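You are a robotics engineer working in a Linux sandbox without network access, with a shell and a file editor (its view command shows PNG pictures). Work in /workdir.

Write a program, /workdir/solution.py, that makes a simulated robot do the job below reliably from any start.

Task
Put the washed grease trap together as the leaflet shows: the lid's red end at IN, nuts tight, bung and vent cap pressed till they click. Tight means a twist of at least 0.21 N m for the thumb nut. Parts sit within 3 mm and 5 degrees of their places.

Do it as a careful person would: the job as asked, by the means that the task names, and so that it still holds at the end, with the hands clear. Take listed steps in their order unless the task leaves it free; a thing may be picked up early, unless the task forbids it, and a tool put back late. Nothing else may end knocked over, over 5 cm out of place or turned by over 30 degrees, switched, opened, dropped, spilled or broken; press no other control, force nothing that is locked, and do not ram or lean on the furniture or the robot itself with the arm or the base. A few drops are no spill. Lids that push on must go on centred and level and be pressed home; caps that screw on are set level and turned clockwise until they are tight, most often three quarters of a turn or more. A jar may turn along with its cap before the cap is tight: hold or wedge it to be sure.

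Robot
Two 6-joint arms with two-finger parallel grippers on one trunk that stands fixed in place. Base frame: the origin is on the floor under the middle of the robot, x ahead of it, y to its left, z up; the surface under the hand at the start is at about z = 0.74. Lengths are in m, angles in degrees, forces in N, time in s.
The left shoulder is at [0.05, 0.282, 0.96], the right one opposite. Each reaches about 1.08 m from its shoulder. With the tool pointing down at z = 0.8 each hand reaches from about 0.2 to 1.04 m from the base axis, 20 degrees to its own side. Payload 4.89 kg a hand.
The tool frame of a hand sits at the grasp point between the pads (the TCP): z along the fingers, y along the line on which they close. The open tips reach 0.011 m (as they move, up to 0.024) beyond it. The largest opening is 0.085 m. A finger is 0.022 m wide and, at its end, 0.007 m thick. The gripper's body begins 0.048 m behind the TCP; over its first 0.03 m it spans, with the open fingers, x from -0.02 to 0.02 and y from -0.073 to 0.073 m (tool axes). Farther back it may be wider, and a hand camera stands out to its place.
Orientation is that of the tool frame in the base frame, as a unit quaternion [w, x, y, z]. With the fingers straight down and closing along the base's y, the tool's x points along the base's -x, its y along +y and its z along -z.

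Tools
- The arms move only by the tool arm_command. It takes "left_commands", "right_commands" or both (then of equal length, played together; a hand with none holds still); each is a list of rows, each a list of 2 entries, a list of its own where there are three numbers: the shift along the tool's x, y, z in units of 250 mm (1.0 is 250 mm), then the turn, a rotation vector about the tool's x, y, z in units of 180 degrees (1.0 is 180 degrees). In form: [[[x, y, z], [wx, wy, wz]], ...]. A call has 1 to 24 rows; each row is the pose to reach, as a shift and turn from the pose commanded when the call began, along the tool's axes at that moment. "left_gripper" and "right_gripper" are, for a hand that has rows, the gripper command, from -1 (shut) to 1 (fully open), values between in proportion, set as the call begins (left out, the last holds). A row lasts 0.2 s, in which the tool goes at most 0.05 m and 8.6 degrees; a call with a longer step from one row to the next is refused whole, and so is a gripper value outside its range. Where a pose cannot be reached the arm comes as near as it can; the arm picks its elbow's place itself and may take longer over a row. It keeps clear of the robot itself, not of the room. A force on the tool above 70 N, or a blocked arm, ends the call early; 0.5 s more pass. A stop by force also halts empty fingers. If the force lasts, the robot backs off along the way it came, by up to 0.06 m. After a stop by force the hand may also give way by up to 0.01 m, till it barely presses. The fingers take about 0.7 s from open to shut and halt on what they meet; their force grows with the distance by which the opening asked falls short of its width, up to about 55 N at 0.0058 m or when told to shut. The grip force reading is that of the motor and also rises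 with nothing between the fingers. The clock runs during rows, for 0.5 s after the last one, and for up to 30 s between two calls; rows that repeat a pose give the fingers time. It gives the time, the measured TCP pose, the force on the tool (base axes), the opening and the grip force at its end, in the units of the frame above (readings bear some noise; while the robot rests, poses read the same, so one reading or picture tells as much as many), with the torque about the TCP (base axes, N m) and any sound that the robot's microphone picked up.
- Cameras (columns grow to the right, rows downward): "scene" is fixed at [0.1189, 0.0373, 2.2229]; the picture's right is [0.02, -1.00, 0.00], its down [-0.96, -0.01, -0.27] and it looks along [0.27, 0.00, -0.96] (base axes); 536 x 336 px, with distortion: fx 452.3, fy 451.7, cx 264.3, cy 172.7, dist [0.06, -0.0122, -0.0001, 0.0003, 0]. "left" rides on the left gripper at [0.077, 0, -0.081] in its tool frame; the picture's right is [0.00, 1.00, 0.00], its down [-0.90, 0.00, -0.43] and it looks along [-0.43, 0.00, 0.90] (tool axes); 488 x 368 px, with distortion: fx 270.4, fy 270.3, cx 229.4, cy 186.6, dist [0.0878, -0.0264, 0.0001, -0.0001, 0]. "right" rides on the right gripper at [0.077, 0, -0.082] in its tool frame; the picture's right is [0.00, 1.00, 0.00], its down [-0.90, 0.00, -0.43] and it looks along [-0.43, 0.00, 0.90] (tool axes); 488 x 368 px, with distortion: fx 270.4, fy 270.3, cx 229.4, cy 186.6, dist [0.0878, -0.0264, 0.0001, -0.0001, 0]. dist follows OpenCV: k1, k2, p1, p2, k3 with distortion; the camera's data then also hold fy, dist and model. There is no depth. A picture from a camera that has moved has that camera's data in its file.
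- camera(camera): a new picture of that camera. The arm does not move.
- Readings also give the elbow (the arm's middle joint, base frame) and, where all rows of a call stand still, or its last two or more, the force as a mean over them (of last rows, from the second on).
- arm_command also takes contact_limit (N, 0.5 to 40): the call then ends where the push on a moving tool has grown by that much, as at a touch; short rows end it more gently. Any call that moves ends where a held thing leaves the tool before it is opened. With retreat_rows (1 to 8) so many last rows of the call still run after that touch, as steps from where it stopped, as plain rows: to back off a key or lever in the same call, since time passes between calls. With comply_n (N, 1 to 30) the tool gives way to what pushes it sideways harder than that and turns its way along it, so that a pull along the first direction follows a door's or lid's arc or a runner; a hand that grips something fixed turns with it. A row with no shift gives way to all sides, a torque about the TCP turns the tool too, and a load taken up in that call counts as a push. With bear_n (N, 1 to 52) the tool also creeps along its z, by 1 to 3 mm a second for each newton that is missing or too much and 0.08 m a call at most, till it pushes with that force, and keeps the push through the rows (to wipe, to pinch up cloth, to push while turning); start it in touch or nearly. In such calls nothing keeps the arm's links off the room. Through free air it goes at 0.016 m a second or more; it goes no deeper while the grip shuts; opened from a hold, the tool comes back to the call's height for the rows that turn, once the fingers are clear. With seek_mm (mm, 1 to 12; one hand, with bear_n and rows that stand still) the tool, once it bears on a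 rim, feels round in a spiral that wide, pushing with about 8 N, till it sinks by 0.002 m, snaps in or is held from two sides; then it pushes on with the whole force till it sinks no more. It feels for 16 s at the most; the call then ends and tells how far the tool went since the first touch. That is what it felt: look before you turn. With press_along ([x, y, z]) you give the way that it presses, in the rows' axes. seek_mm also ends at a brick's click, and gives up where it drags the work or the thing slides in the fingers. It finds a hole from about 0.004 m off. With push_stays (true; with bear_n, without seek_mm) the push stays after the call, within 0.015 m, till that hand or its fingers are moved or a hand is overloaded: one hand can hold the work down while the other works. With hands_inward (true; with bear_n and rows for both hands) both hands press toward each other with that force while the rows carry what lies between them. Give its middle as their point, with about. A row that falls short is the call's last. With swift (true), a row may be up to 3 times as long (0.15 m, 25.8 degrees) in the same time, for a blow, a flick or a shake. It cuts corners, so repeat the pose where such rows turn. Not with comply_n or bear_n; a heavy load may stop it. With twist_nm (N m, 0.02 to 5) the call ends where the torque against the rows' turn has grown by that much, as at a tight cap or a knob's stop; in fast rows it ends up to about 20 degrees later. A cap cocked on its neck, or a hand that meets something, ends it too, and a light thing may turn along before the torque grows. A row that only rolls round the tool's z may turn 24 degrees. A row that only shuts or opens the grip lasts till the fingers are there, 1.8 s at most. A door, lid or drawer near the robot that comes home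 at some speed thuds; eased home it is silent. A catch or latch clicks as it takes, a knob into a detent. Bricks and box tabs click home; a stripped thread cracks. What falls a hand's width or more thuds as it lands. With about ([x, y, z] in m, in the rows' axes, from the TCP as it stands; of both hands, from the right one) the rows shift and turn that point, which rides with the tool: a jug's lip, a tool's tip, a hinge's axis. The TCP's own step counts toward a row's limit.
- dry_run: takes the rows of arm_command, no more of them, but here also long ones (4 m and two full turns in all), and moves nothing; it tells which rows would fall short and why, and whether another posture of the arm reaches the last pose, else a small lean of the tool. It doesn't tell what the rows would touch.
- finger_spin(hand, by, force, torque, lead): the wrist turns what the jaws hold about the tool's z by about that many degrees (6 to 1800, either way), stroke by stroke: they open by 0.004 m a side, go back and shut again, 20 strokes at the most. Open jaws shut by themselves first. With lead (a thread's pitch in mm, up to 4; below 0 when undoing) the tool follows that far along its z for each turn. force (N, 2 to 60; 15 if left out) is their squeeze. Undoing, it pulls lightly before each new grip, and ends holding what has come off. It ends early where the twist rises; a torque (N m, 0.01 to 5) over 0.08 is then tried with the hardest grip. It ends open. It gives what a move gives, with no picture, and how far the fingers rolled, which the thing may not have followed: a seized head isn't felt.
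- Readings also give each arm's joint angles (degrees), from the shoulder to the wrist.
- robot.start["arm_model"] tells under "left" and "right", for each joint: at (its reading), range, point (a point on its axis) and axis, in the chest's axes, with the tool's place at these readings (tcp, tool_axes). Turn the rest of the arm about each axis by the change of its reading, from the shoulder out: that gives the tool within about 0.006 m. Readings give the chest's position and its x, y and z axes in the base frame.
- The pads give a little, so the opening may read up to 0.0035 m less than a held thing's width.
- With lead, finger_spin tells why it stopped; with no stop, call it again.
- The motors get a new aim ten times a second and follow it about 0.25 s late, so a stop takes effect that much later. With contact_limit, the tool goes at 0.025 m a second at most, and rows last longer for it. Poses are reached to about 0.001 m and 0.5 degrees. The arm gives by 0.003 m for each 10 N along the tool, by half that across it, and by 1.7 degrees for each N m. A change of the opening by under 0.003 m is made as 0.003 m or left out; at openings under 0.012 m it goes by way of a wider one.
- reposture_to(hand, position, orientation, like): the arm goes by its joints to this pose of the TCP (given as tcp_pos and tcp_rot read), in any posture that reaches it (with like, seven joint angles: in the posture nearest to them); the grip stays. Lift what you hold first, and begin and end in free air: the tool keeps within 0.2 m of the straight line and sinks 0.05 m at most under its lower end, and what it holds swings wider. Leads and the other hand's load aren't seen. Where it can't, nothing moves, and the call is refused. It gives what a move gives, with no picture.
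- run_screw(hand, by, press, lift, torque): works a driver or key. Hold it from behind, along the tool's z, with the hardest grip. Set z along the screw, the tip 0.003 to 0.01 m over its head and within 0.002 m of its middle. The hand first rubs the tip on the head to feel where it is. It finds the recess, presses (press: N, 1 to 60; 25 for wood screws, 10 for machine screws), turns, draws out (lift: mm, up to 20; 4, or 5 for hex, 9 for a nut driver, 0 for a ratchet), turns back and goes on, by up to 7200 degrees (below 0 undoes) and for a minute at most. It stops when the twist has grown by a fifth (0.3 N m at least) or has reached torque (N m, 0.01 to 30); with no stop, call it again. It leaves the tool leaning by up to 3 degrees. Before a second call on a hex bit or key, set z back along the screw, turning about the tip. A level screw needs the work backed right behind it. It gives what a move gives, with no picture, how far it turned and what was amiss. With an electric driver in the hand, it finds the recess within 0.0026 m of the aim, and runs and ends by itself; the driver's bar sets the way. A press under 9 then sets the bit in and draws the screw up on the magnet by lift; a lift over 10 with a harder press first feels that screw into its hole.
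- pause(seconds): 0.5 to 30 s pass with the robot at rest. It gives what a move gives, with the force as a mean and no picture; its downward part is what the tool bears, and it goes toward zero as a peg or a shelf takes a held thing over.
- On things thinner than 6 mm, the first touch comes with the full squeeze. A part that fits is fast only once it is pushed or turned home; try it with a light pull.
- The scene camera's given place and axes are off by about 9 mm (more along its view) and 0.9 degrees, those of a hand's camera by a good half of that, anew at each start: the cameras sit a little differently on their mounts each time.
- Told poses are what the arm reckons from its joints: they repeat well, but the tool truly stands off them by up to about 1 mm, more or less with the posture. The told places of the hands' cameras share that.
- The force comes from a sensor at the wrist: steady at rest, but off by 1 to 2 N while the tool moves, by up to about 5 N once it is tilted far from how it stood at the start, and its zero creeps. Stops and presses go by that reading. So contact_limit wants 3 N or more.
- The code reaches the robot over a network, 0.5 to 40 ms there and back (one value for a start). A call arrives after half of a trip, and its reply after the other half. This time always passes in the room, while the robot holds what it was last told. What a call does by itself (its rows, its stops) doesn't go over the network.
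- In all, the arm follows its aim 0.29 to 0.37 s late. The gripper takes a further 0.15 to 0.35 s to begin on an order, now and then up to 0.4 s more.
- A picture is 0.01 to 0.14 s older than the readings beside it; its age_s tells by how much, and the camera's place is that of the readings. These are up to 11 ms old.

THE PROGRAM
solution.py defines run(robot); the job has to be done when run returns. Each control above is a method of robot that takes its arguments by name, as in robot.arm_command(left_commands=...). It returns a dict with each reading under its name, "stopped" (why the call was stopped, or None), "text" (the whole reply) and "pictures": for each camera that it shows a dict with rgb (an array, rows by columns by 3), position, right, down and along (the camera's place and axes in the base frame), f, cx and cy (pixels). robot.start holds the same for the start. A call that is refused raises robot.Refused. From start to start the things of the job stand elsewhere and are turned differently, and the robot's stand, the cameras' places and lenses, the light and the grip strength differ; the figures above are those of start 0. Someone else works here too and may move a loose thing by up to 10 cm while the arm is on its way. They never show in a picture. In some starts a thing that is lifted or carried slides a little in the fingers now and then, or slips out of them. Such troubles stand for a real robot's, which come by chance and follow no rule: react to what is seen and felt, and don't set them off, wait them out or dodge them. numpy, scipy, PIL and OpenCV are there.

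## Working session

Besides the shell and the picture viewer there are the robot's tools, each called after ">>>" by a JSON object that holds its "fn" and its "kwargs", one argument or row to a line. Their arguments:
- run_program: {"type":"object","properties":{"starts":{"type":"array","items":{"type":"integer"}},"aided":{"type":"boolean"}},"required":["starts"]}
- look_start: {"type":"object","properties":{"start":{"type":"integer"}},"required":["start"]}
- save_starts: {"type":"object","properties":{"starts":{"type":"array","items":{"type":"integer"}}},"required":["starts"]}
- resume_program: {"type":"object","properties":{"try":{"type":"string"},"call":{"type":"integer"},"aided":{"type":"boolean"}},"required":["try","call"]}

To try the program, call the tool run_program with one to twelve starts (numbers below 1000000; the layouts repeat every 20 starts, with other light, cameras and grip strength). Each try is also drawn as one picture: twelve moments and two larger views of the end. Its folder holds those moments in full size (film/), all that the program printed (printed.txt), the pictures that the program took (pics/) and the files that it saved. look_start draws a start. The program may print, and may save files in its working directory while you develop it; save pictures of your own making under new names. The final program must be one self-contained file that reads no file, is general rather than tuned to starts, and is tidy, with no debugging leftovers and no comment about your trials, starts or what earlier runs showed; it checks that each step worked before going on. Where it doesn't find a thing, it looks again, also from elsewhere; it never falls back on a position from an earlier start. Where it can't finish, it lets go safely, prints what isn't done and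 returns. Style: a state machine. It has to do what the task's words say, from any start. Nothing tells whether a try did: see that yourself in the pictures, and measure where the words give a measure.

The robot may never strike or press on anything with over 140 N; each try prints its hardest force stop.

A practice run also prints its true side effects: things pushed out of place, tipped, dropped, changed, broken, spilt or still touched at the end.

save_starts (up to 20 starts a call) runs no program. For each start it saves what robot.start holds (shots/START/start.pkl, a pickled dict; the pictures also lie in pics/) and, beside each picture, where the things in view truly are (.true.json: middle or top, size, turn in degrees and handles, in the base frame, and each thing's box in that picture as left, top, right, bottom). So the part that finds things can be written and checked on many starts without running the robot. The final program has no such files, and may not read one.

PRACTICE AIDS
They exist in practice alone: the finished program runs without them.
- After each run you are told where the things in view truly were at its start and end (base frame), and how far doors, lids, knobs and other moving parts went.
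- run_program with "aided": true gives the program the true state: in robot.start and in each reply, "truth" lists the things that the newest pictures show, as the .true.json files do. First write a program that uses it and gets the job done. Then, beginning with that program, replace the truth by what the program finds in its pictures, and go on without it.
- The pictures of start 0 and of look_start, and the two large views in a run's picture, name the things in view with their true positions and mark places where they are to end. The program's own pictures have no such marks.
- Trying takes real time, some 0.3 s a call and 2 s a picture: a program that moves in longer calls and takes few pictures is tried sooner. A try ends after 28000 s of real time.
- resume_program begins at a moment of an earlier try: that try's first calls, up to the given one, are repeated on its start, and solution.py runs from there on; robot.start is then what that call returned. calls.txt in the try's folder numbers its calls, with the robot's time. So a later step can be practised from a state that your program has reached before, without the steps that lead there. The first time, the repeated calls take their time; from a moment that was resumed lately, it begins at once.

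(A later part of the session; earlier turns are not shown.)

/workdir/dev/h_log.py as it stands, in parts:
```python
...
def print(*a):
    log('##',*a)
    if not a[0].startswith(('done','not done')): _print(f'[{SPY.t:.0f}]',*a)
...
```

>>> {"fn": "run_program", "kwargs": {
  "starts": [536,537,538,539,540,541,542,543,544,545,546,547]
}}

```text
start 536: the program ran to its end; ended at 1840 s after 726 calls; force stops 0; side effects: none; picture: runs/035_start536/film.png
truly, at the start (base frame, m): grease trap tank middle [0.544, 0.131, 0.819], turned -87.0 degrees; baffle plate middle [0.64, -0.274, 0.811], turned -99.0 degrees; weir plate middle [0.646, -0.232, 0.811], turned -99.0 degrees; baffle plate middle [0.633, -0.313, 0.811], turned -99.0 degrees; scrap basket middle [0.659, -0.139, 0.787], turned 84.0 degrees; standpipe middle [0.38, -0.095, 0.772], turned 170.0 degrees; pipe hood middle [0.471, -0.173, 0.764], turned -15.0 degrees; grease trap lid middle [0.503, 0.459, 0.764], turned 8.0 degrees; thumb nut middle [0.374, 0.242, 0.748], turned 112.0 degrees; thumb nut middle [0.314, 0.258, 0.748], turned -148.0 degrees; thumb nut middle [0.349, 0.172, 0.748], turned 15.0 degrees; thumb nut middle [0.396, 0.099, 0.748], turned 34.0 degrees; inspection bung middle [0.353, -0.022, 0.75], turned 95.0 degrees; vent cap middle [0.316, -0.105, 0.752], turned -43.0 degrees; grease trap leaflet middle [0.828, 0.24, 0.873], turned -100.0 degrees; baffle holder middle [0.64, -0.272, 0.758], turned -99.0 degrees
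truly, at the end (base frame, m): grease trap tank middle [0.544, 0.131, 0.819], turned -88.0 degrees; scrap basket middle [0.54, 0.232, 0.827], turned 93.0 degrees; grease trap lid middle [0.544, 0.131, 0.905], turned -88.0 degrees; thumb nut middle [0.633, 0.245, 0.893], turned 122.0 degrees; thumb nut middle [0.445, 0.237, 0.893], turned -143.0 degrees; thumb nut middle [0.642, 0.025, 0.893], turned -16.0 degrees; thumb nut middle [0.454, 0.017, 0.893], turned 153.0 degrees; inspection bung middle [0.54, 0.231, 0.889], turned 113.0 degrees; vent cap middle [0.547, 0.031, 0.898], turned -25.0 degrees
standpipe on the outlet stub: the standpipe is not where it was
done: standpipe on the outlet stub
done: hood on the standpipe
done: weir in the middle slot
done: baffle in the slot towards OUT
done: baffle in the slot towards IN
done: basket on its ledges
lid with its red end at IN: it slipped out of the fingers
done: lid with its red end at IN
done: thumb nut 1 tight
done: thumb nut 2 tight
done: thumb nut 3 tight
thumb nut 4 tight: it slipped out of the fingers
done: thumb nut 4 tight
done: bung clicked in
done: vent cap clicked on
the grease trap is put together

start 537: the program ran to its end; ended at 1708 s after 685 calls; force stops 0; side effects: none; picture: runs/035_start537/film.png
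truly, at the start (base frame, m): grease trap tank middle [0.659, 0.246, 0.819], turned -94.0 degrees; baffle plate middle [0.752, -0.15, 0.811], turned -69.0 degrees; weir plate middle [0.737, -0.11, 0.811], turned -69.0 degrees; baffle plate middle [0.766, -0.187, 0.811], turned -69.0 degrees; scrap basket middle [0.582, -0.017, 0.787], turned -91.0 degrees; standpipe middle [0.448, -0.043, 0.772], turned -119.0 degrees; pipe hood middle [0.483, -0.179, 0.764], turned 94.0 degrees; grease trap lid middle [0.64, 0.589, 0.764], turned -1.0 degrees; thumb nut middle [0.486, 0.38, 0.748], turned 53.0 degrees; thumb nut middle [0.501, 0.317, 0.748], turned 78.0 degrees; thumb nut middle [0.439, 0.26, 0.748], turned 61.0 degrees; thumb nut middle [0.509, 0.225, 0.748], turned 104.0 degrees; inspection bung middle [0.481, 0.149, 0.75], turned -63.0 degrees; vent cap middle [0.487, 0.056, 0.752], turned 146.0 degrees; knurled nut middle [0.495, -0.28, 0.749], turned 90.0 degrees; bearing ring middle [0.575, -0.28, 0.744], turned -90.0 degrees
truly, at the end (base frame, m): grease trap tank middle [0.658, 0.247, 0.819], turned -94.0 degrees; grease trap lid middle [0.659, 0.248, 0.905], turned -94.0 degrees; thumb nut middle [0.745, 0.131, 0.893], turned 4.0 degrees; thumb nut middle [0.759, 0.351, 0.893], turned 74.0 degrees; thumb nut middle [0.572, 0.363, 0.893], turned 50.0 degrees; thumb nut middle [0.557, 0.143, 0.893], turned 64.0 degrees; inspection bung middle [0.665, 0.348, 0.889], turned -37.0 degrees; vent cap middle [0.652, 0.148, 0.898], turned 112.0 degrees
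done: standpipe on the outlet stub
done: hood on the standpipe
done: weir in the middle slot
done: baffle in the slot towards OUT
done: baffle in the slot towards IN
done: basket on its ledges
done: lid with its red end at IN
done: thumb nut 1 tight
done: thumb nut 2 tight
done: thumb nut 3 tight
done: thumb nut 4 tight
done: bung clicked in
done: vent cap clicked on
the grease trap is put together

start 538: the program ran to its end; ended at 1536 s after 570 calls; force stops 0; side effects: none; picture: runs/035_start538/film.png
truly, at the start (base frame, m): grease trap tank middle [0.627, 0.216, 0.819], turned -88.0 degrees; baffle plate middle [0.69, -0.168, 0.811], turned -102.0 degrees; weir plate middle [0.699, -0.127, 0.811], turned -102.0 degrees; baffle plate middle [0.682, -0.207, 0.811], turned -102.0 degrees; scrap basket middle [0.674, -0.022, 0.787], turned -96.0 degrees; standpipe middle [0.535, -0.007, 0.772], turned 73.0 degrees; pipe hood middle [0.553, -0.113, 0.764], turned -84.0 degrees; grease trap lid middle [0.699, 0.527, 0.764], turned 176.0 degrees; thumb nut middle [0.491, 0.468, 0.748], turned -167.0 degrees; thumb nut middle [0.428, 0.386, 0.748], turned -60.0 degrees; thumb nut middle [0.467, 0.231, 0.748], turned -92.0 degrees; thumb nut middle [0.41, 0.31, 0.748], turned -180.0 degrees; inspection bung middle [0.451, 0.139, 0.75], turned 0.0 degrees; vent cap middle [0.474, -0.009, 0.752], turned 118.0 degrees; knurled nut middle [0.495, -0.28, 0.749], turned 90.0 degrees; bearing ring middle [0.575, -0.28, 0.744], turned -90.0 degrees
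truly, at the end (base frame, m): grease trap tank middle [0.627, 0.215, 0.819], turned -88.0 degrees; grease trap lid middle [0.626, 0.214, 0.905], turned -88.0 degrees; thumb nut middle [0.716, 0.329, 0.893], turned 144.0 degrees; thumb nut middle [0.725, 0.109, 0.893], turned -106.0 degrees; thumb nut middle [0.537, 0.102, 0.893], turned -139.0 degrees; thumb nut middle [0.528, 0.321, 0.893], turned 168.0 degrees; inspection bung middle [0.622, 0.314, 0.889], turned 77.0 degrees; vent cap middle [0.63, 0.114, 0.898], turned 105.0 degrees
done: standpipe on the outlet stub
done: hood on the standpipe
done: weir in the middle slot
done: baffle in the slot towards OUT
done: baffle in the slot towards IN
done: basket on its ledges
done: lid with its red end at IN
done: thumb nut 1 tight
done: thumb nut 2 tight
done: thumb nut 3 tight
done: thumb nut 4 tight
done: bung clicked in
done: vent cap clicked on
the grease trap is put together

start 539: the program ran to its end; ended at 1751 s after 671 calls; force stops 0; side effects: none; picture: runs/035_start539/film.png
truly, at the start (base frame, m): grease trap tank middle [0.435, 0.17, 0.819], turned -89.0 degrees; baffle plate middle [0.566, -0.21, 0.811], turned -62.0 degrees; weir plate middle [0.546, -0.173, 0.811], turned -62.0 degrees; baffle plate middle [0.585, -0.245, 0.811], turned -62.0 degrees; scrap basket middle [0.454, -0.064, 0.787], turned -92.0 degrees; standpipe middle [0.328, -0.154, 0.772], turned 15.0 degrees; pipe hood middle [0.317, -0.262, 0.764], turned -141.0 degrees; grease trap lid middle [0.445, 0.515, 0.764], turned -1.0 degrees; thumb nut middle [0.25, 0.365, 0.748], turned 67.0 degrees; thumb nut middle [0.291, 0.276, 0.748], turned 50.0 degrees; thumb nut middle [0.29, 0.215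, 0.748], turned -141.0 degrees; thumb nut middle [0.249, 0.155, 0.748], turned 90.0 degrees; inspection bung middle [0.262, 0.006, 0.75], turned 82.0 degrees; vent cap middle [0.233, -0.101, 0.752], turned -163.0 degrees; baffle holder middle [0.565, -0.208, 0.758], turned -62.0 degrees; grease trap leaflet middle [0.688, 0.123, 0.873], turned -84.0 degrees
truly, at the end (base frame, m): grease trap tank middle [0.434, 0.17, 0.819], turned -89.0 degrees; grease trap lid middle [0.435, 0.17, 0.905], turned -90.0 degrees; thumb nut middle [0.339, 0.279, 0.893], turned 53.0 degrees; thumb nut middle [0.342, 0.059, 0.893], turned 40.0 degrees; thumb nut middle [0.527, 0.281, 0.893], turned -108.0 degrees; thumb nut middle [0.53, 0.061, 0.893], turned 80.0 degrees; inspection bung middle [0.435, 0.27, 0.889], turned 97.0 degrees; vent cap middle [0.435, 0.07, 0.898], turned -163.0 degrees
done: standpipe on the outlet stub
done: hood on the standpipe
done: weir in the middle slot
done: baffle in the slot towards OUT
done: baffle in the slot towards IN
done: basket on its ledges
lid with its red end at IN: it slipped out of the fingers
done: lid with its red end at IN
done: thumb nut 1 tight
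done: thumb nut 2 tight
done: thumb nut 3 tight
done: thumb nut 4 tight
done: bung clicked in
done: vent cap clicked on
the grease trap is put together

start 540: the program ran to its end; ended at 1588 s after 602 calls; force stops 0; side effects: none; picture: runs/035_start540/film.png
truly, at the start (base frame, m): grease trap tank middle [0.61, 0.13, 0.819], turned -80.0 degrees; baffle plate middle [0.695, -0.255, 0.811], turned -81.0 degrees; weir plate middle [0.688, -0.214, 0.811], turned -81.0 degrees; baffle plate middle [0.702, -0.295, 0.811], turned -81.0 degrees; scrap basket middle [0.656, -0.122, 0.787], turned -83.0 degrees; standpipe middle [0.515, -0.189, 0.772], turned 74.0 degrees; pipe hood middle [0.41, -0.141, 0.764], turned -2.0 degrees; grease trap lid middle [0.559, 0.474, 0.764], turned 165.0 degrees; thumb nut middle [0.447, 0.275, 0.748], turned -107.0 degrees; thumb nut middle [0.441, 0.213, 0.748], turned 73.0 degrees; thumb nut middle [0.371, 0.229, 0.748], turned 106.0 degrees; thumb nut middle [0.409, 0.096, 0.748], turned 72.0 degrees; inspection bung middle [0.424, -0.009, 0.75], turned 79.0 degrees; vent cap middle [0.407, -0.076, 0.752], turned -14.0 degrees; bearing ring middle [0.525, -0.38, 0.744], turned -90.0 degrees; knurled nut middle [0.445, -0.38, 0.749], turned 90.0 degrees
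truly, at the end (base frame, m): grease trap tank middle [0.611, 0.13, 0.819], turned -80.0 degrees; grease trap lid middle [0.612, 0.13, 0.905], turned -80.0 degrees; thumb nut middle [0.685, 0.255, 0.893], turned -63.0 degrees; thumb nut middle [0.536, 0.006, 0.893], turned -13.0 degrees; thumb nut middle [0.722, 0.038, 0.893], turned 75.0 degrees; thumb nut middle [0.5, 0.223, 0.893], turned 83.0 degrees; inspection bung middle [0.595, 0.228, 0.889], turned 73.0 degrees; vent cap middle [0.629, 0.031, 0.898], turned -5.0 degrees
done: standpipe on the outlet stub
done: hood on the standpipe
done: weir in the middle slot
done: baffle in the slot towards OUT
done: baffle in the slot towards IN
done: basket on its ledges
done: lid with its red end at IN
done: thumb nut 1 tight
done: thumb nut 2 tight
done: thumb nut 3 tight
done: thumb nut 4 tight
done: bung clicked in
done: vent cap clicked on
the grease trap is put together

start 541: the program ran to its end; ended at 1569 s after 584 calls; force stops 0; side effects: none; picture: runs/035_start541/film.png
truly, at the start (base frame, m): grease trap tank middle [0.57, 0.189, 0.819], turned -83.0 degrees; baffle plate middle [0.596, -0.213, 0.811], turned -96.0 degrees; weir plate middle [0.6, -0.172, 0.811], turned -96.0 degrees; baffle plate middle [0.592, -0.253, 0.811], turned -96.0 degrees; scrap basket middle [0.617, -0.062, 0.787], turned -103.0 degrees; standpipe middle [0.37, -0.221, 0.772], turned 21.0 degrees; pipe hood middle [0.46, -0.081, 0.764], turned -140.0 degrees; grease trap lid middle [0.485, 0.529, 0.764], turned -5.0 degrees; thumb nut middle [0.383, 0.366, 0.748], turned -16.0 degrees; thumb nut middle [0.395, 0.313, 0.748], turned 1.0 degrees; thumb nut middle [0.414, 0.202, 0.748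], turned 89.0 degrees; thumb nut middle [0.322, 0.2, 0.748], turned -57.0 degrees; inspection bung middle [0.39, 0.062, 0.75], turned 80.0 degrees; vent cap middle [0.388, -0.109, 0.752], turned 30.0 degrees; baffle holder middle [0.596, -0.211, 0.758], turned -96.0 degrees; bearing ring middle [0.475, -0.33, 0.744], turned -90.0 degrees
truly, at the end (base frame, m): grease trap tank middle [0.569, 0.189, 0.819], turned -83.0 degrees; grease trap lid middle [0.569, 0.189, 0.905], turned -83.0 degrees; thumb nut middle [0.462, 0.286, 0.893], turned 7.0 degrees; thumb nut middle [0.649, 0.31, 0.893], turned -12.0 degrees; thumb nut middle [0.49, 0.068, 0.893], turned 42.0 degrees; thumb nut middle [0.677, 0.091, 0.893], turned -85.0 degrees; inspection bung middle [0.557, 0.288, 0.889], turned 56.0 degrees; vent cap middle [0.581, 0.089, 0.898], turned 37.0 degrees
done: standpipe on the outlet stub
done: hood on the standpipe
done: weir in the middle slot
done: baffle in the slot towards OUT
done: baffle in the slot towards IN
done: basket on its ledges
done: lid with its red end at IN
done: thumb nut 1 tight
done: thumb nut 2 tight
done: thumb nut 3 tight
done: thumb nut 4 tight
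done: bung clicked in
done: vent cap clicked on
the grease trap is put together

start 542: the program ran to its end; ended at 1608 s after 604 calls; force stops 0; side effects: none; picture: runs/035_start542/film.png
truly, at the start (base frame, m): grease trap tank middle [0.463, 0.074, 0.819], turned -93.0 degrees; baffle plate middle [0.498, -0.325, 0.811], turned -82.0 degrees; weir plate middle [0.492, -0.284, 0.811], turned -82.0 degrees; baffle plate middle [0.503, -0.365, 0.811], turned -82.0 degrees; scrap basket middle [0.513, -0.173, 0.787], turned -87.0 degrees; standpipe middle [0.285, -0.168, 0.772], turned 175.0 degrees; pipe hood middle [0.293, -0.31, 0.764], turned 164.0 degrees; grease trap lid middle [0.489, 0.388, 0.764], turned 175.0 degrees; thumb nut middle [0.279, 0.168, 0.748], turned 76.0 degrees; thumb nut middle [0.22, 0.208, 0.748], turned 100.0 degrees; thumb nut middle [0.286, 0.106, 0.748], turned 158.0 degrees; thumb nut middle [0.253, 0.029, 0.748], turned 0.0 degrees; inspection bung middle [0.266, -0.03, 0.75], turned 16.0 degrees; vent cap middle [0.229, -0.147, 0.752], turned 173.0 degrees; grease trap leaflet middle [0.761, -0.006, 0.873], turned -84.0 degrees; baffle holder middle [0.497, -0.323, 0.758], turned -82.0 degrees
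truly, at the end (base frame, m): grease trap tank middle [0.462, 0.074, 0.819], turned -93.0 degrees; grease trap lid middle [0.462, 0.073, 0.905], turned -94.0 degrees; thumb nut middle [0.563, 0.178, 0.893], turned 65.0 degrees; thumb nut middle [0.362, -0.031, 0.893], turned 59.0 degrees; thumb nut middle [0.55, -0.042, 0.893], turned 139.0 degrees; thumb nut middle [0.375, 0.189, 0.893], turned 11.0 degrees; inspection bung middle [0.468, 0.173, 0.889], turned 27.0 degrees; vent cap middle [0.456, -0.027, 0.898], turned -175.0 degrees
done: standpipe on the outlet stub
done: hood on the standpipe
done: weir in the middle slot
done: baffle in the slot towards OUT
done: baffle in the slot towards IN
done: basket on its ledges
done: lid with its red end at IN
done: thumb nut 1 tight
done: thumb nut 2 tight
done: thumb nut 3 tight
done: thumb nut 4 tight
done: bung clicked in
done: vent cap clicked on
the grease trap is put together

start 543: the program ran to its end; ended at 1683 s after 645 calls; force stops 0; side effects: none; picture: runs/035_start543/film.png
truly, at the start (base frame, m): grease trap tank middle [0.544, 0.196, 0.819], turned -89.0 degrees; baffle plate middle [0.6, -0.21, 0.811], turned -117.0 degrees; weir plate middle [0.619, -0.172, 0.811], turned -117.0 degrees; baffle plate middle [0.582, -0.246, 0.811], turned -117.0 degrees; scrap basket middle [0.573, -0.048, 0.787], turned -88.0 degrees; standpipe middle [0.371, -0.011, 0.772], turned -77.0 degrees; pipe hood middle [0.441, -0.116, 0.764], turned -47.0 degrees; grease trap lid middle [0.512, 0.517, 0.764], turned -5.0 degrees; thumb nut middle [0.359, 0.328, 0.748], turned 101.0 degrees; thumb nut middle [0.393, 0.271, 0.748], turned 173.0 degrees; thumb nut middle [0.339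, 0.241, 0.748], turned 101.0 degrees; thumb nut middle [0.387, 0.15, 0.748], turned 103.0 degrees; inspection bung middle [0.357, 0.065, 0.75], turned -4.0 degrees; vent cap middle [0.317, -0.108, 0.752], turned 80.0 degrees; grease trap leaflet middle [0.847, 0.262, 0.873], turned -84.0 degrees; baffle holder middle [0.601, -0.208, 0.758], turned -117.0 degrees
truly, at the end (base frame, m): grease trap tank middle [0.544, 0.196, 0.819], turned -89.0 degrees; grease trap lid middle [0.543, 0.196, 0.905], turned -89.0 degrees; thumb nut middle [0.447, 0.304, 0.893], turned 63.0 degrees; thumb nut middle [0.452, 0.084, 0.893], turned -165.0 degrees; thumb nut middle [0.64, 0.088, 0.893], turned 79.0 degrees; thumb nut middle [0.635, 0.308, 0.893], turned 82.0 degrees; inspection bung middle [0.541, 0.296, 0.889], turned 97.0 degrees; vent cap middle [0.545, 0.096, 0.898], turned 80.0 degrees
done: standpipe on the outlet stub
done: hood on the standpipe
done: weir in the middle slot
done: baffle in the slot towards OUT
done: baffle in the slot towards IN
basket on its ledges: it slipped out of the fingers
done: basket on its ledges
done: lid with its red end at IN
done: thumb nut 1 tight
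done: thumb nut 2 tight
done: thumb nut 3 tight
done: thumb nut 4 tight
bung clicked in: it slipped out of the fingers
done: bung clicked in
done: vent cap clicked on
the grease trap is put together

start 544: the program ran to its end; ended at 1676 s after 619 calls; force stops 0; side effects: none; picture: runs/035_start544/film.png
truly, at the start (base frame, m): grease trap tank middle [0.506, 0.245, 0.819], turned -93.0 degrees; baffle plate middle [0.614, -0.163, 0.811], turned -123.0 degrees; weir plate middle [0.637, -0.128, 0.811], turned -123.0 degrees; baffle plate middle [0.593, -0.196, 0.811], turned -123.0 degrees; scrap basket middle [0.6, -0.001, 0.787], turned -77.0 degrees; standpipe middle [0.312, -0.066, 0.772], turned -138.0 degrees; pipe hood middle [0.428, -0.008, 0.764], turned 166.0 degrees; grease trap lid middle [0.439, 0.573, 0.764], turned 4.0 degrees; thumb nut middle [0.316, 0.381, 0.748], turned 101.0 degrees; thumb nut middle [0.324, 0.327, 0.748], turned -115.0 degrees; thumb nut middle [0.305, 0.266, 0.748], turned 88.0 degrees; thumb nut middle [0.338, 0.176, 0.748], turned 179.0 degrees; inspection bung middle [0.322, 0.102, 0.75], turned 152.0 degrees; vent cap middle [0.296, -0.005, 0.752], turned 28.0 degrees; baffle holder middle [0.615, -0.161, 0.758], turned -123.0 degrees; grease trap leaflet middle [0.806, 0.32, 0.873], turned -99.0 degrees
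truly, at the end (base frame, m): grease trap tank middle [0.505, 0.246, 0.819], turned -93.0 degrees; grease trap lid middle [0.505, 0.247, 0.905], turned -93.0 degrees; thumb nut middle [0.417, 0.361, 0.893], turned 87.0 degrees; thumb nut middle [0.605, 0.351, 0.893], turned -130.0 degrees; thumb nut middle [0.593, 0.131, 0.893], turned 77.0 degrees; thumb nut middle [0.405, 0.141, 0.893], turned 134.0 degrees; inspection bung middle [0.51, 0.347, 0.889], turned -121.0 degrees; vent cap middle [0.5, 0.147, 0.898], turned 25.0 degrees
done: standpipe on the outlet stub
done: hood on the standpipe
done: weir in the middle slot
done: baffle in the slot towards OUT
done: baffle in the slot towards IN
done: basket on its ledges
done: lid with its red end at IN
thumb nut 1 tight: the thumb nut is not between the fingers
done: thumb nut 1 tight
done: thumb nut 2 tight
done: thumb nut 3 tight
done: thumb nut 4 tight
done: bung clicked in
done: vent cap clicked on
the grease trap is put together

start 545: the program ran to its end; ended at 2371 s after 1023 calls; force stops 0; side effects: trap nut2 on the floor; picture: runs/035_start545/film.png
truly, at the start (base frame, m): grease trap tank middle [0.523, 0.134, 0.819], turned -90.0 degrees; baffle plate middle [0.566, -0.252, 0.811], turned -122.0 degrees; weir plate middle [0.588, -0.216, 0.811], turned -122.0 degrees; baffle plate middle [0.544, -0.285, 0.811], turned -122.0 degrees; scrap basket middle [0.446, -0.09, 0.787], turned -92.0 degrees; standpipe middle [0.395, -0.241, 0.772], turned -1.0 degrees; pipe hood middle [0.322, -0.282, 0.764], turned -85.0 degrees; grease trap lid middle [0.534, 0.467, 0.764], turned 3.0 degrees; thumb nut middle [0.305, 0.298, 0.748], turned 167.0 degrees; thumb nut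 middle [0.354, 0.233, 0.748], turned 120.0 degrees; thumb nut middle [0.37, 0.176, 0.748], turned -120.0 degrees; thumb nut middle [0.377, 0.087, 0.748], turned 120.0 degrees; inspection bung middle [0.341, 0.008, 0.75], turned 93.0 degrees; vent cap middle [0.296, -0.119, 0.752], turned -12.0 degrees; filter cup middle [0.535, -0.42, 0.755], turned -90.0 degrees; baffle holder middle [0.567, -0.25, 0.758], turned -122.0 degrees
truly, at the end (base frame, m): grease trap tank middle [0.523, 0.134, 0.819], turned -90.0 degrees; scrap basket middle [0.524, 0.235, 0.827], turned -90.0 degrees; grease trap lid middle [0.524, 0.135, 0.905], turned -90.0 degrees; thumb nut middle [0.617, 0.024, 0.893], turned 117.0 degrees; thumb nut middle [0.617, 0.244, 0.893], turned 140.0 degrees; inspection bung middle [0.341, 0.008, 0.75], turned 93.0 degrees; vent cap middle [0.296, -0.119, 0.752], turned -12.0 degrees
done: standpipe on the outlet stub
done: hood on the standpipe
done: weir in the middle slot
done: baffle in the slot towards OUT
done: baffle in the slot towards IN
done: basket on its ledges
lid with its red end at IN: it slipped out of the fingers
lid with its red end at IN: it slipped out of the fingers
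done: lid with its red end at IN
done: thumb nut 1 tight
done: thumb nut 2 tight
thumb nut 3 tight: it slipped out of the fingers
done: thumb nut 3 tight
thumb nut 4 tight: the thumb nut is not in sight
thumb nut 4 tight: the thumb nut is not in sight
thumb nut 4 tight: the thumb nut is not in sight
thumb nut 4 tight: the thumb nut is not in sight
thumb nut 4 tight: the thumb nut is not in sight
thumb nut 4 tight: the thumb nut is not in sight
thumb nut 4 tight: the thumb nut is not in sight
thumb nut 4 tight: the thumb nut is not in sight
not done: thumb nut 4 tight
not done: bung clicked in
not done: vent cap clicked on

start 546: the program ran to its end; ended at 1565 s after 565 calls; force stops 0; side effects: none; picture: runs/035_start546/film.png
truly, at the start (base frame, m): grease trap tank middle [0.537, 0.138, 0.819], turned -87.0 degrees; baffle plate middle [0.594, -0.247, 0.811], turned -60.0 degrees; weir plate middle [0.573, -0.211, 0.811], turned -60.0 degrees; baffle plate middle [0.614, -0.282, 0.811], turned -60.0 degrees; scrap basket middle [0.531, -0.097, 0.787], turned -96.0 degrees; standpipe middle [0.395, -0.167, 0.772], turned 89.0 degrees; pipe hood middle [0.425, -0.253, 0.764], turned 105.0 degrees; grease trap lid middle [0.546, 0.475, 0.764], turned -163.0 degrees; thumb nut middle [0.379, 0.291, 0.748], turned 37.0 degrees; thumb nut middle [0.355, 0.231, 0.748], turned -84.0 degrees; thumb nut middle [0.362, 0.155, 0.748], turned -55.0 degrees; thumb nut middle [0.354, 0.089, 0.748], turned -16.0 degrees; inspection bung middle [0.36, 0.013, 0.75], turned 130.0 degrees; vent cap middle [0.381, -0.085, 0.752], turned -144.0 degrees; baffle holder middle [0.593, -0.246, 0.758], turned -60.0 degrees; filter cup middle [0.585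, -0.42, 0.755], turned -90.0 degrees
truly, at the end (base frame, m): grease trap tank middle [0.536, 0.137, 0.819], turned -87.0 degrees; grease trap lid middle [0.535, 0.137, 0.905], turned -87.0 degrees; thumb nut middle [0.448, 0.022, 0.893], turned 50.0 degrees; thumb nut middle [0.624, 0.253, 0.893], turned -72.0 degrees; thumb nut middle [0.436, 0.242, 0.893], turned -51.0 degrees; thumb nut middle [0.636, 0.033, 0.893], turned -32.0 degrees; inspection bung middle [0.529, 0.237, 0.889], turned 103.0 degrees; vent cap middle [0.541, 0.037, 0.898], turned -141.0 degrees
done: standpipe on the outlet stub
done: hood on the standpipe
done: weir in the middle slot
done: baffle in the slot towards OUT
done: baffle in the slot towards IN
done: basket on its ledges
done: lid with its red end at IN
done: thumb nut 1 tight
done: thumb nut 2 tight
done: thumb nut 3 tight
done: thumb nut 4 tight
done: bung clicked in
done: vent cap clicked on
the grease trap is put together

start 547: the program ran to its end; ended at 1729 s after 640 calls; force stops 0; side effects: none; picture: runs/035_start547/film.png
truly, at the start (base frame, m): grease trap tank middle [0.596, 0.164, 0.819], turned 5.0 degrees; baffle plate middle [0.589, -0.213, 0.811], turned -80.0 degrees; weir plate middle [0.582, -0.172, 0.811], turned -80.0 degrees; baffle plate middle [0.596, -0.252, 0.811], turned -80.0 degrees; scrap basket middle [0.664, -0.049, 0.787], turned -100.0 degrees; standpipe middle [0.45, -0.009, 0.772], turned -47.0 degrees; pipe hood middle [0.376, -0.202, 0.764], turned -171.0 degrees; grease trap lid middle [0.517, 0.509, 0.764], turned -172.0 degrees; thumb nut middle [0.464, 0.334, 0.748], turned 109.0 degrees; thumb nut middle [0.374, 0.276, 0.748], turned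 -27.0 degrees; thumb nut middle [0.342, 0.211, 0.748], turned -78.0 degrees; thumb nut middle [0.323, 0.15, 0.748], turned 141.0 degrees; inspection bung middle [0.349, 0.057, 0.75], turned 94.0 degrees; vent cap middle [0.329, -0.094, 0.752], turned -41.0 degrees; baffle holder middle [0.589, -0.211, 0.758], turned -80.0 degrees; grease trap leaflet middle [0.895, 0.179, 0.873], turned -91.0 degrees
truly, at the end (base frame, m): grease trap tank middle [0.596, 0.165, 0.819], turned 5.0 degrees; grease trap lid middle [0.598, 0.165, 0.905], turned 5.0 degrees; thumb nut middle [0.495, 0.061, 0.893], turned 25.0 degrees; thumb nut middle [0.479, 0.249, 0.893], turned -75.0 degrees; thumb nut middle [0.714, 0.08, 0.893], turned -90.0 degrees; thumb nut middle [0.698, 0.268, 0.893], turned 150.0 degrees; inspection bung middle [0.498, 0.157, 0.889], turned 114.0 degrees; vent cap middle [0.697, 0.174, 0.898], turned -5.0 degrees
standpipe on the outlet stub: the standpipe is not between the fingers
done: standpipe on the outlet stub
done: hood on the standpipe
done: weir in the middle slot
done: baffle in the slot towards OUT
done: baffle in the slot towards IN
done: basket on its ledges
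done: lid with its red end at IN
done: thumb nut 1 tight
done: thumb nut 2 tight
done: thumb nut 3 tight
done: thumb nut 4 tight
done: bung clicked in
done: vent cap clicked on
the grease trap is put together
```

```bash
cd /workdir && cmp solution.py dev/clean_035.py && echo "identical to last-run build" && python3 -c "import ast;ast.parse(open('solution.py').read());print('parses')" && wc -l solution.py && grep -nE "open\(|truth|pickle|imwrite|\.save\(" solution.py; ls runs | tail -3; grep -rn -iE "not done|slip" runs/035 --include=printed.txt | head -30
```

```text
identical to last-run build
parses
2068 solution.py
035_start545
035_start546
035_start547grep: runs/035: No such file or directory
```

```bash
cd /workdir && for d in runs/035_start*; do echo "== $d"; grep -iE "not done|slip|lost|left the|dropp" $d/printed.txt | head -8; tail -2 $d/printed.txt; done
```

```text
== runs/035_start536
lid with its red end at IN: it slipped out of the fingers
thumb nut 4 tight: it slipped out of the fingers
done: vent cap clicked on
the grease trap is put together
== runs/035_start537
done: vent cap clicked on
the grease trap is put together
== runs/035_start538
done: vent cap clicked on
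the grease trap is put together
== runs/035_start539
lid with its red end at IN: it slipped out of the fingers
done: vent cap clicked on
the grease trap is put together
== runs/035_start540
done: vent cap clicked on
the grease trap is put together
== runs/035_start541
done: vent cap clicked on
the grease trap is put together
== runs/035_start542
done: vent cap clicked on
the grease trap is put together
== runs/035_start543
basket on its ledges: it slipped out of the fingers
bung clicked in: it slipped out of the fingers
done: vent cap clicked on
the grease trap is put together
== runs/035_start544
done: vent cap clicked on
the grease trap is put together
== runs/035_start545
lid with its red end at IN: it slipped out of the fingers
lid with its red end at IN: it slipped out of the fingers
thumb nut 3 tight: it slipped out of the fingers
not done: thumb nut 4 tight
not done: bung clicked in
not done: vent cap clicked on
not done: bung clicked in
not done: vent cap clicked on
== runs/035_start546
done: vent cap clicked on
the grease trap is put together
== runs/035_start547
done: vent cap clicked on
the grease trap is put together
```

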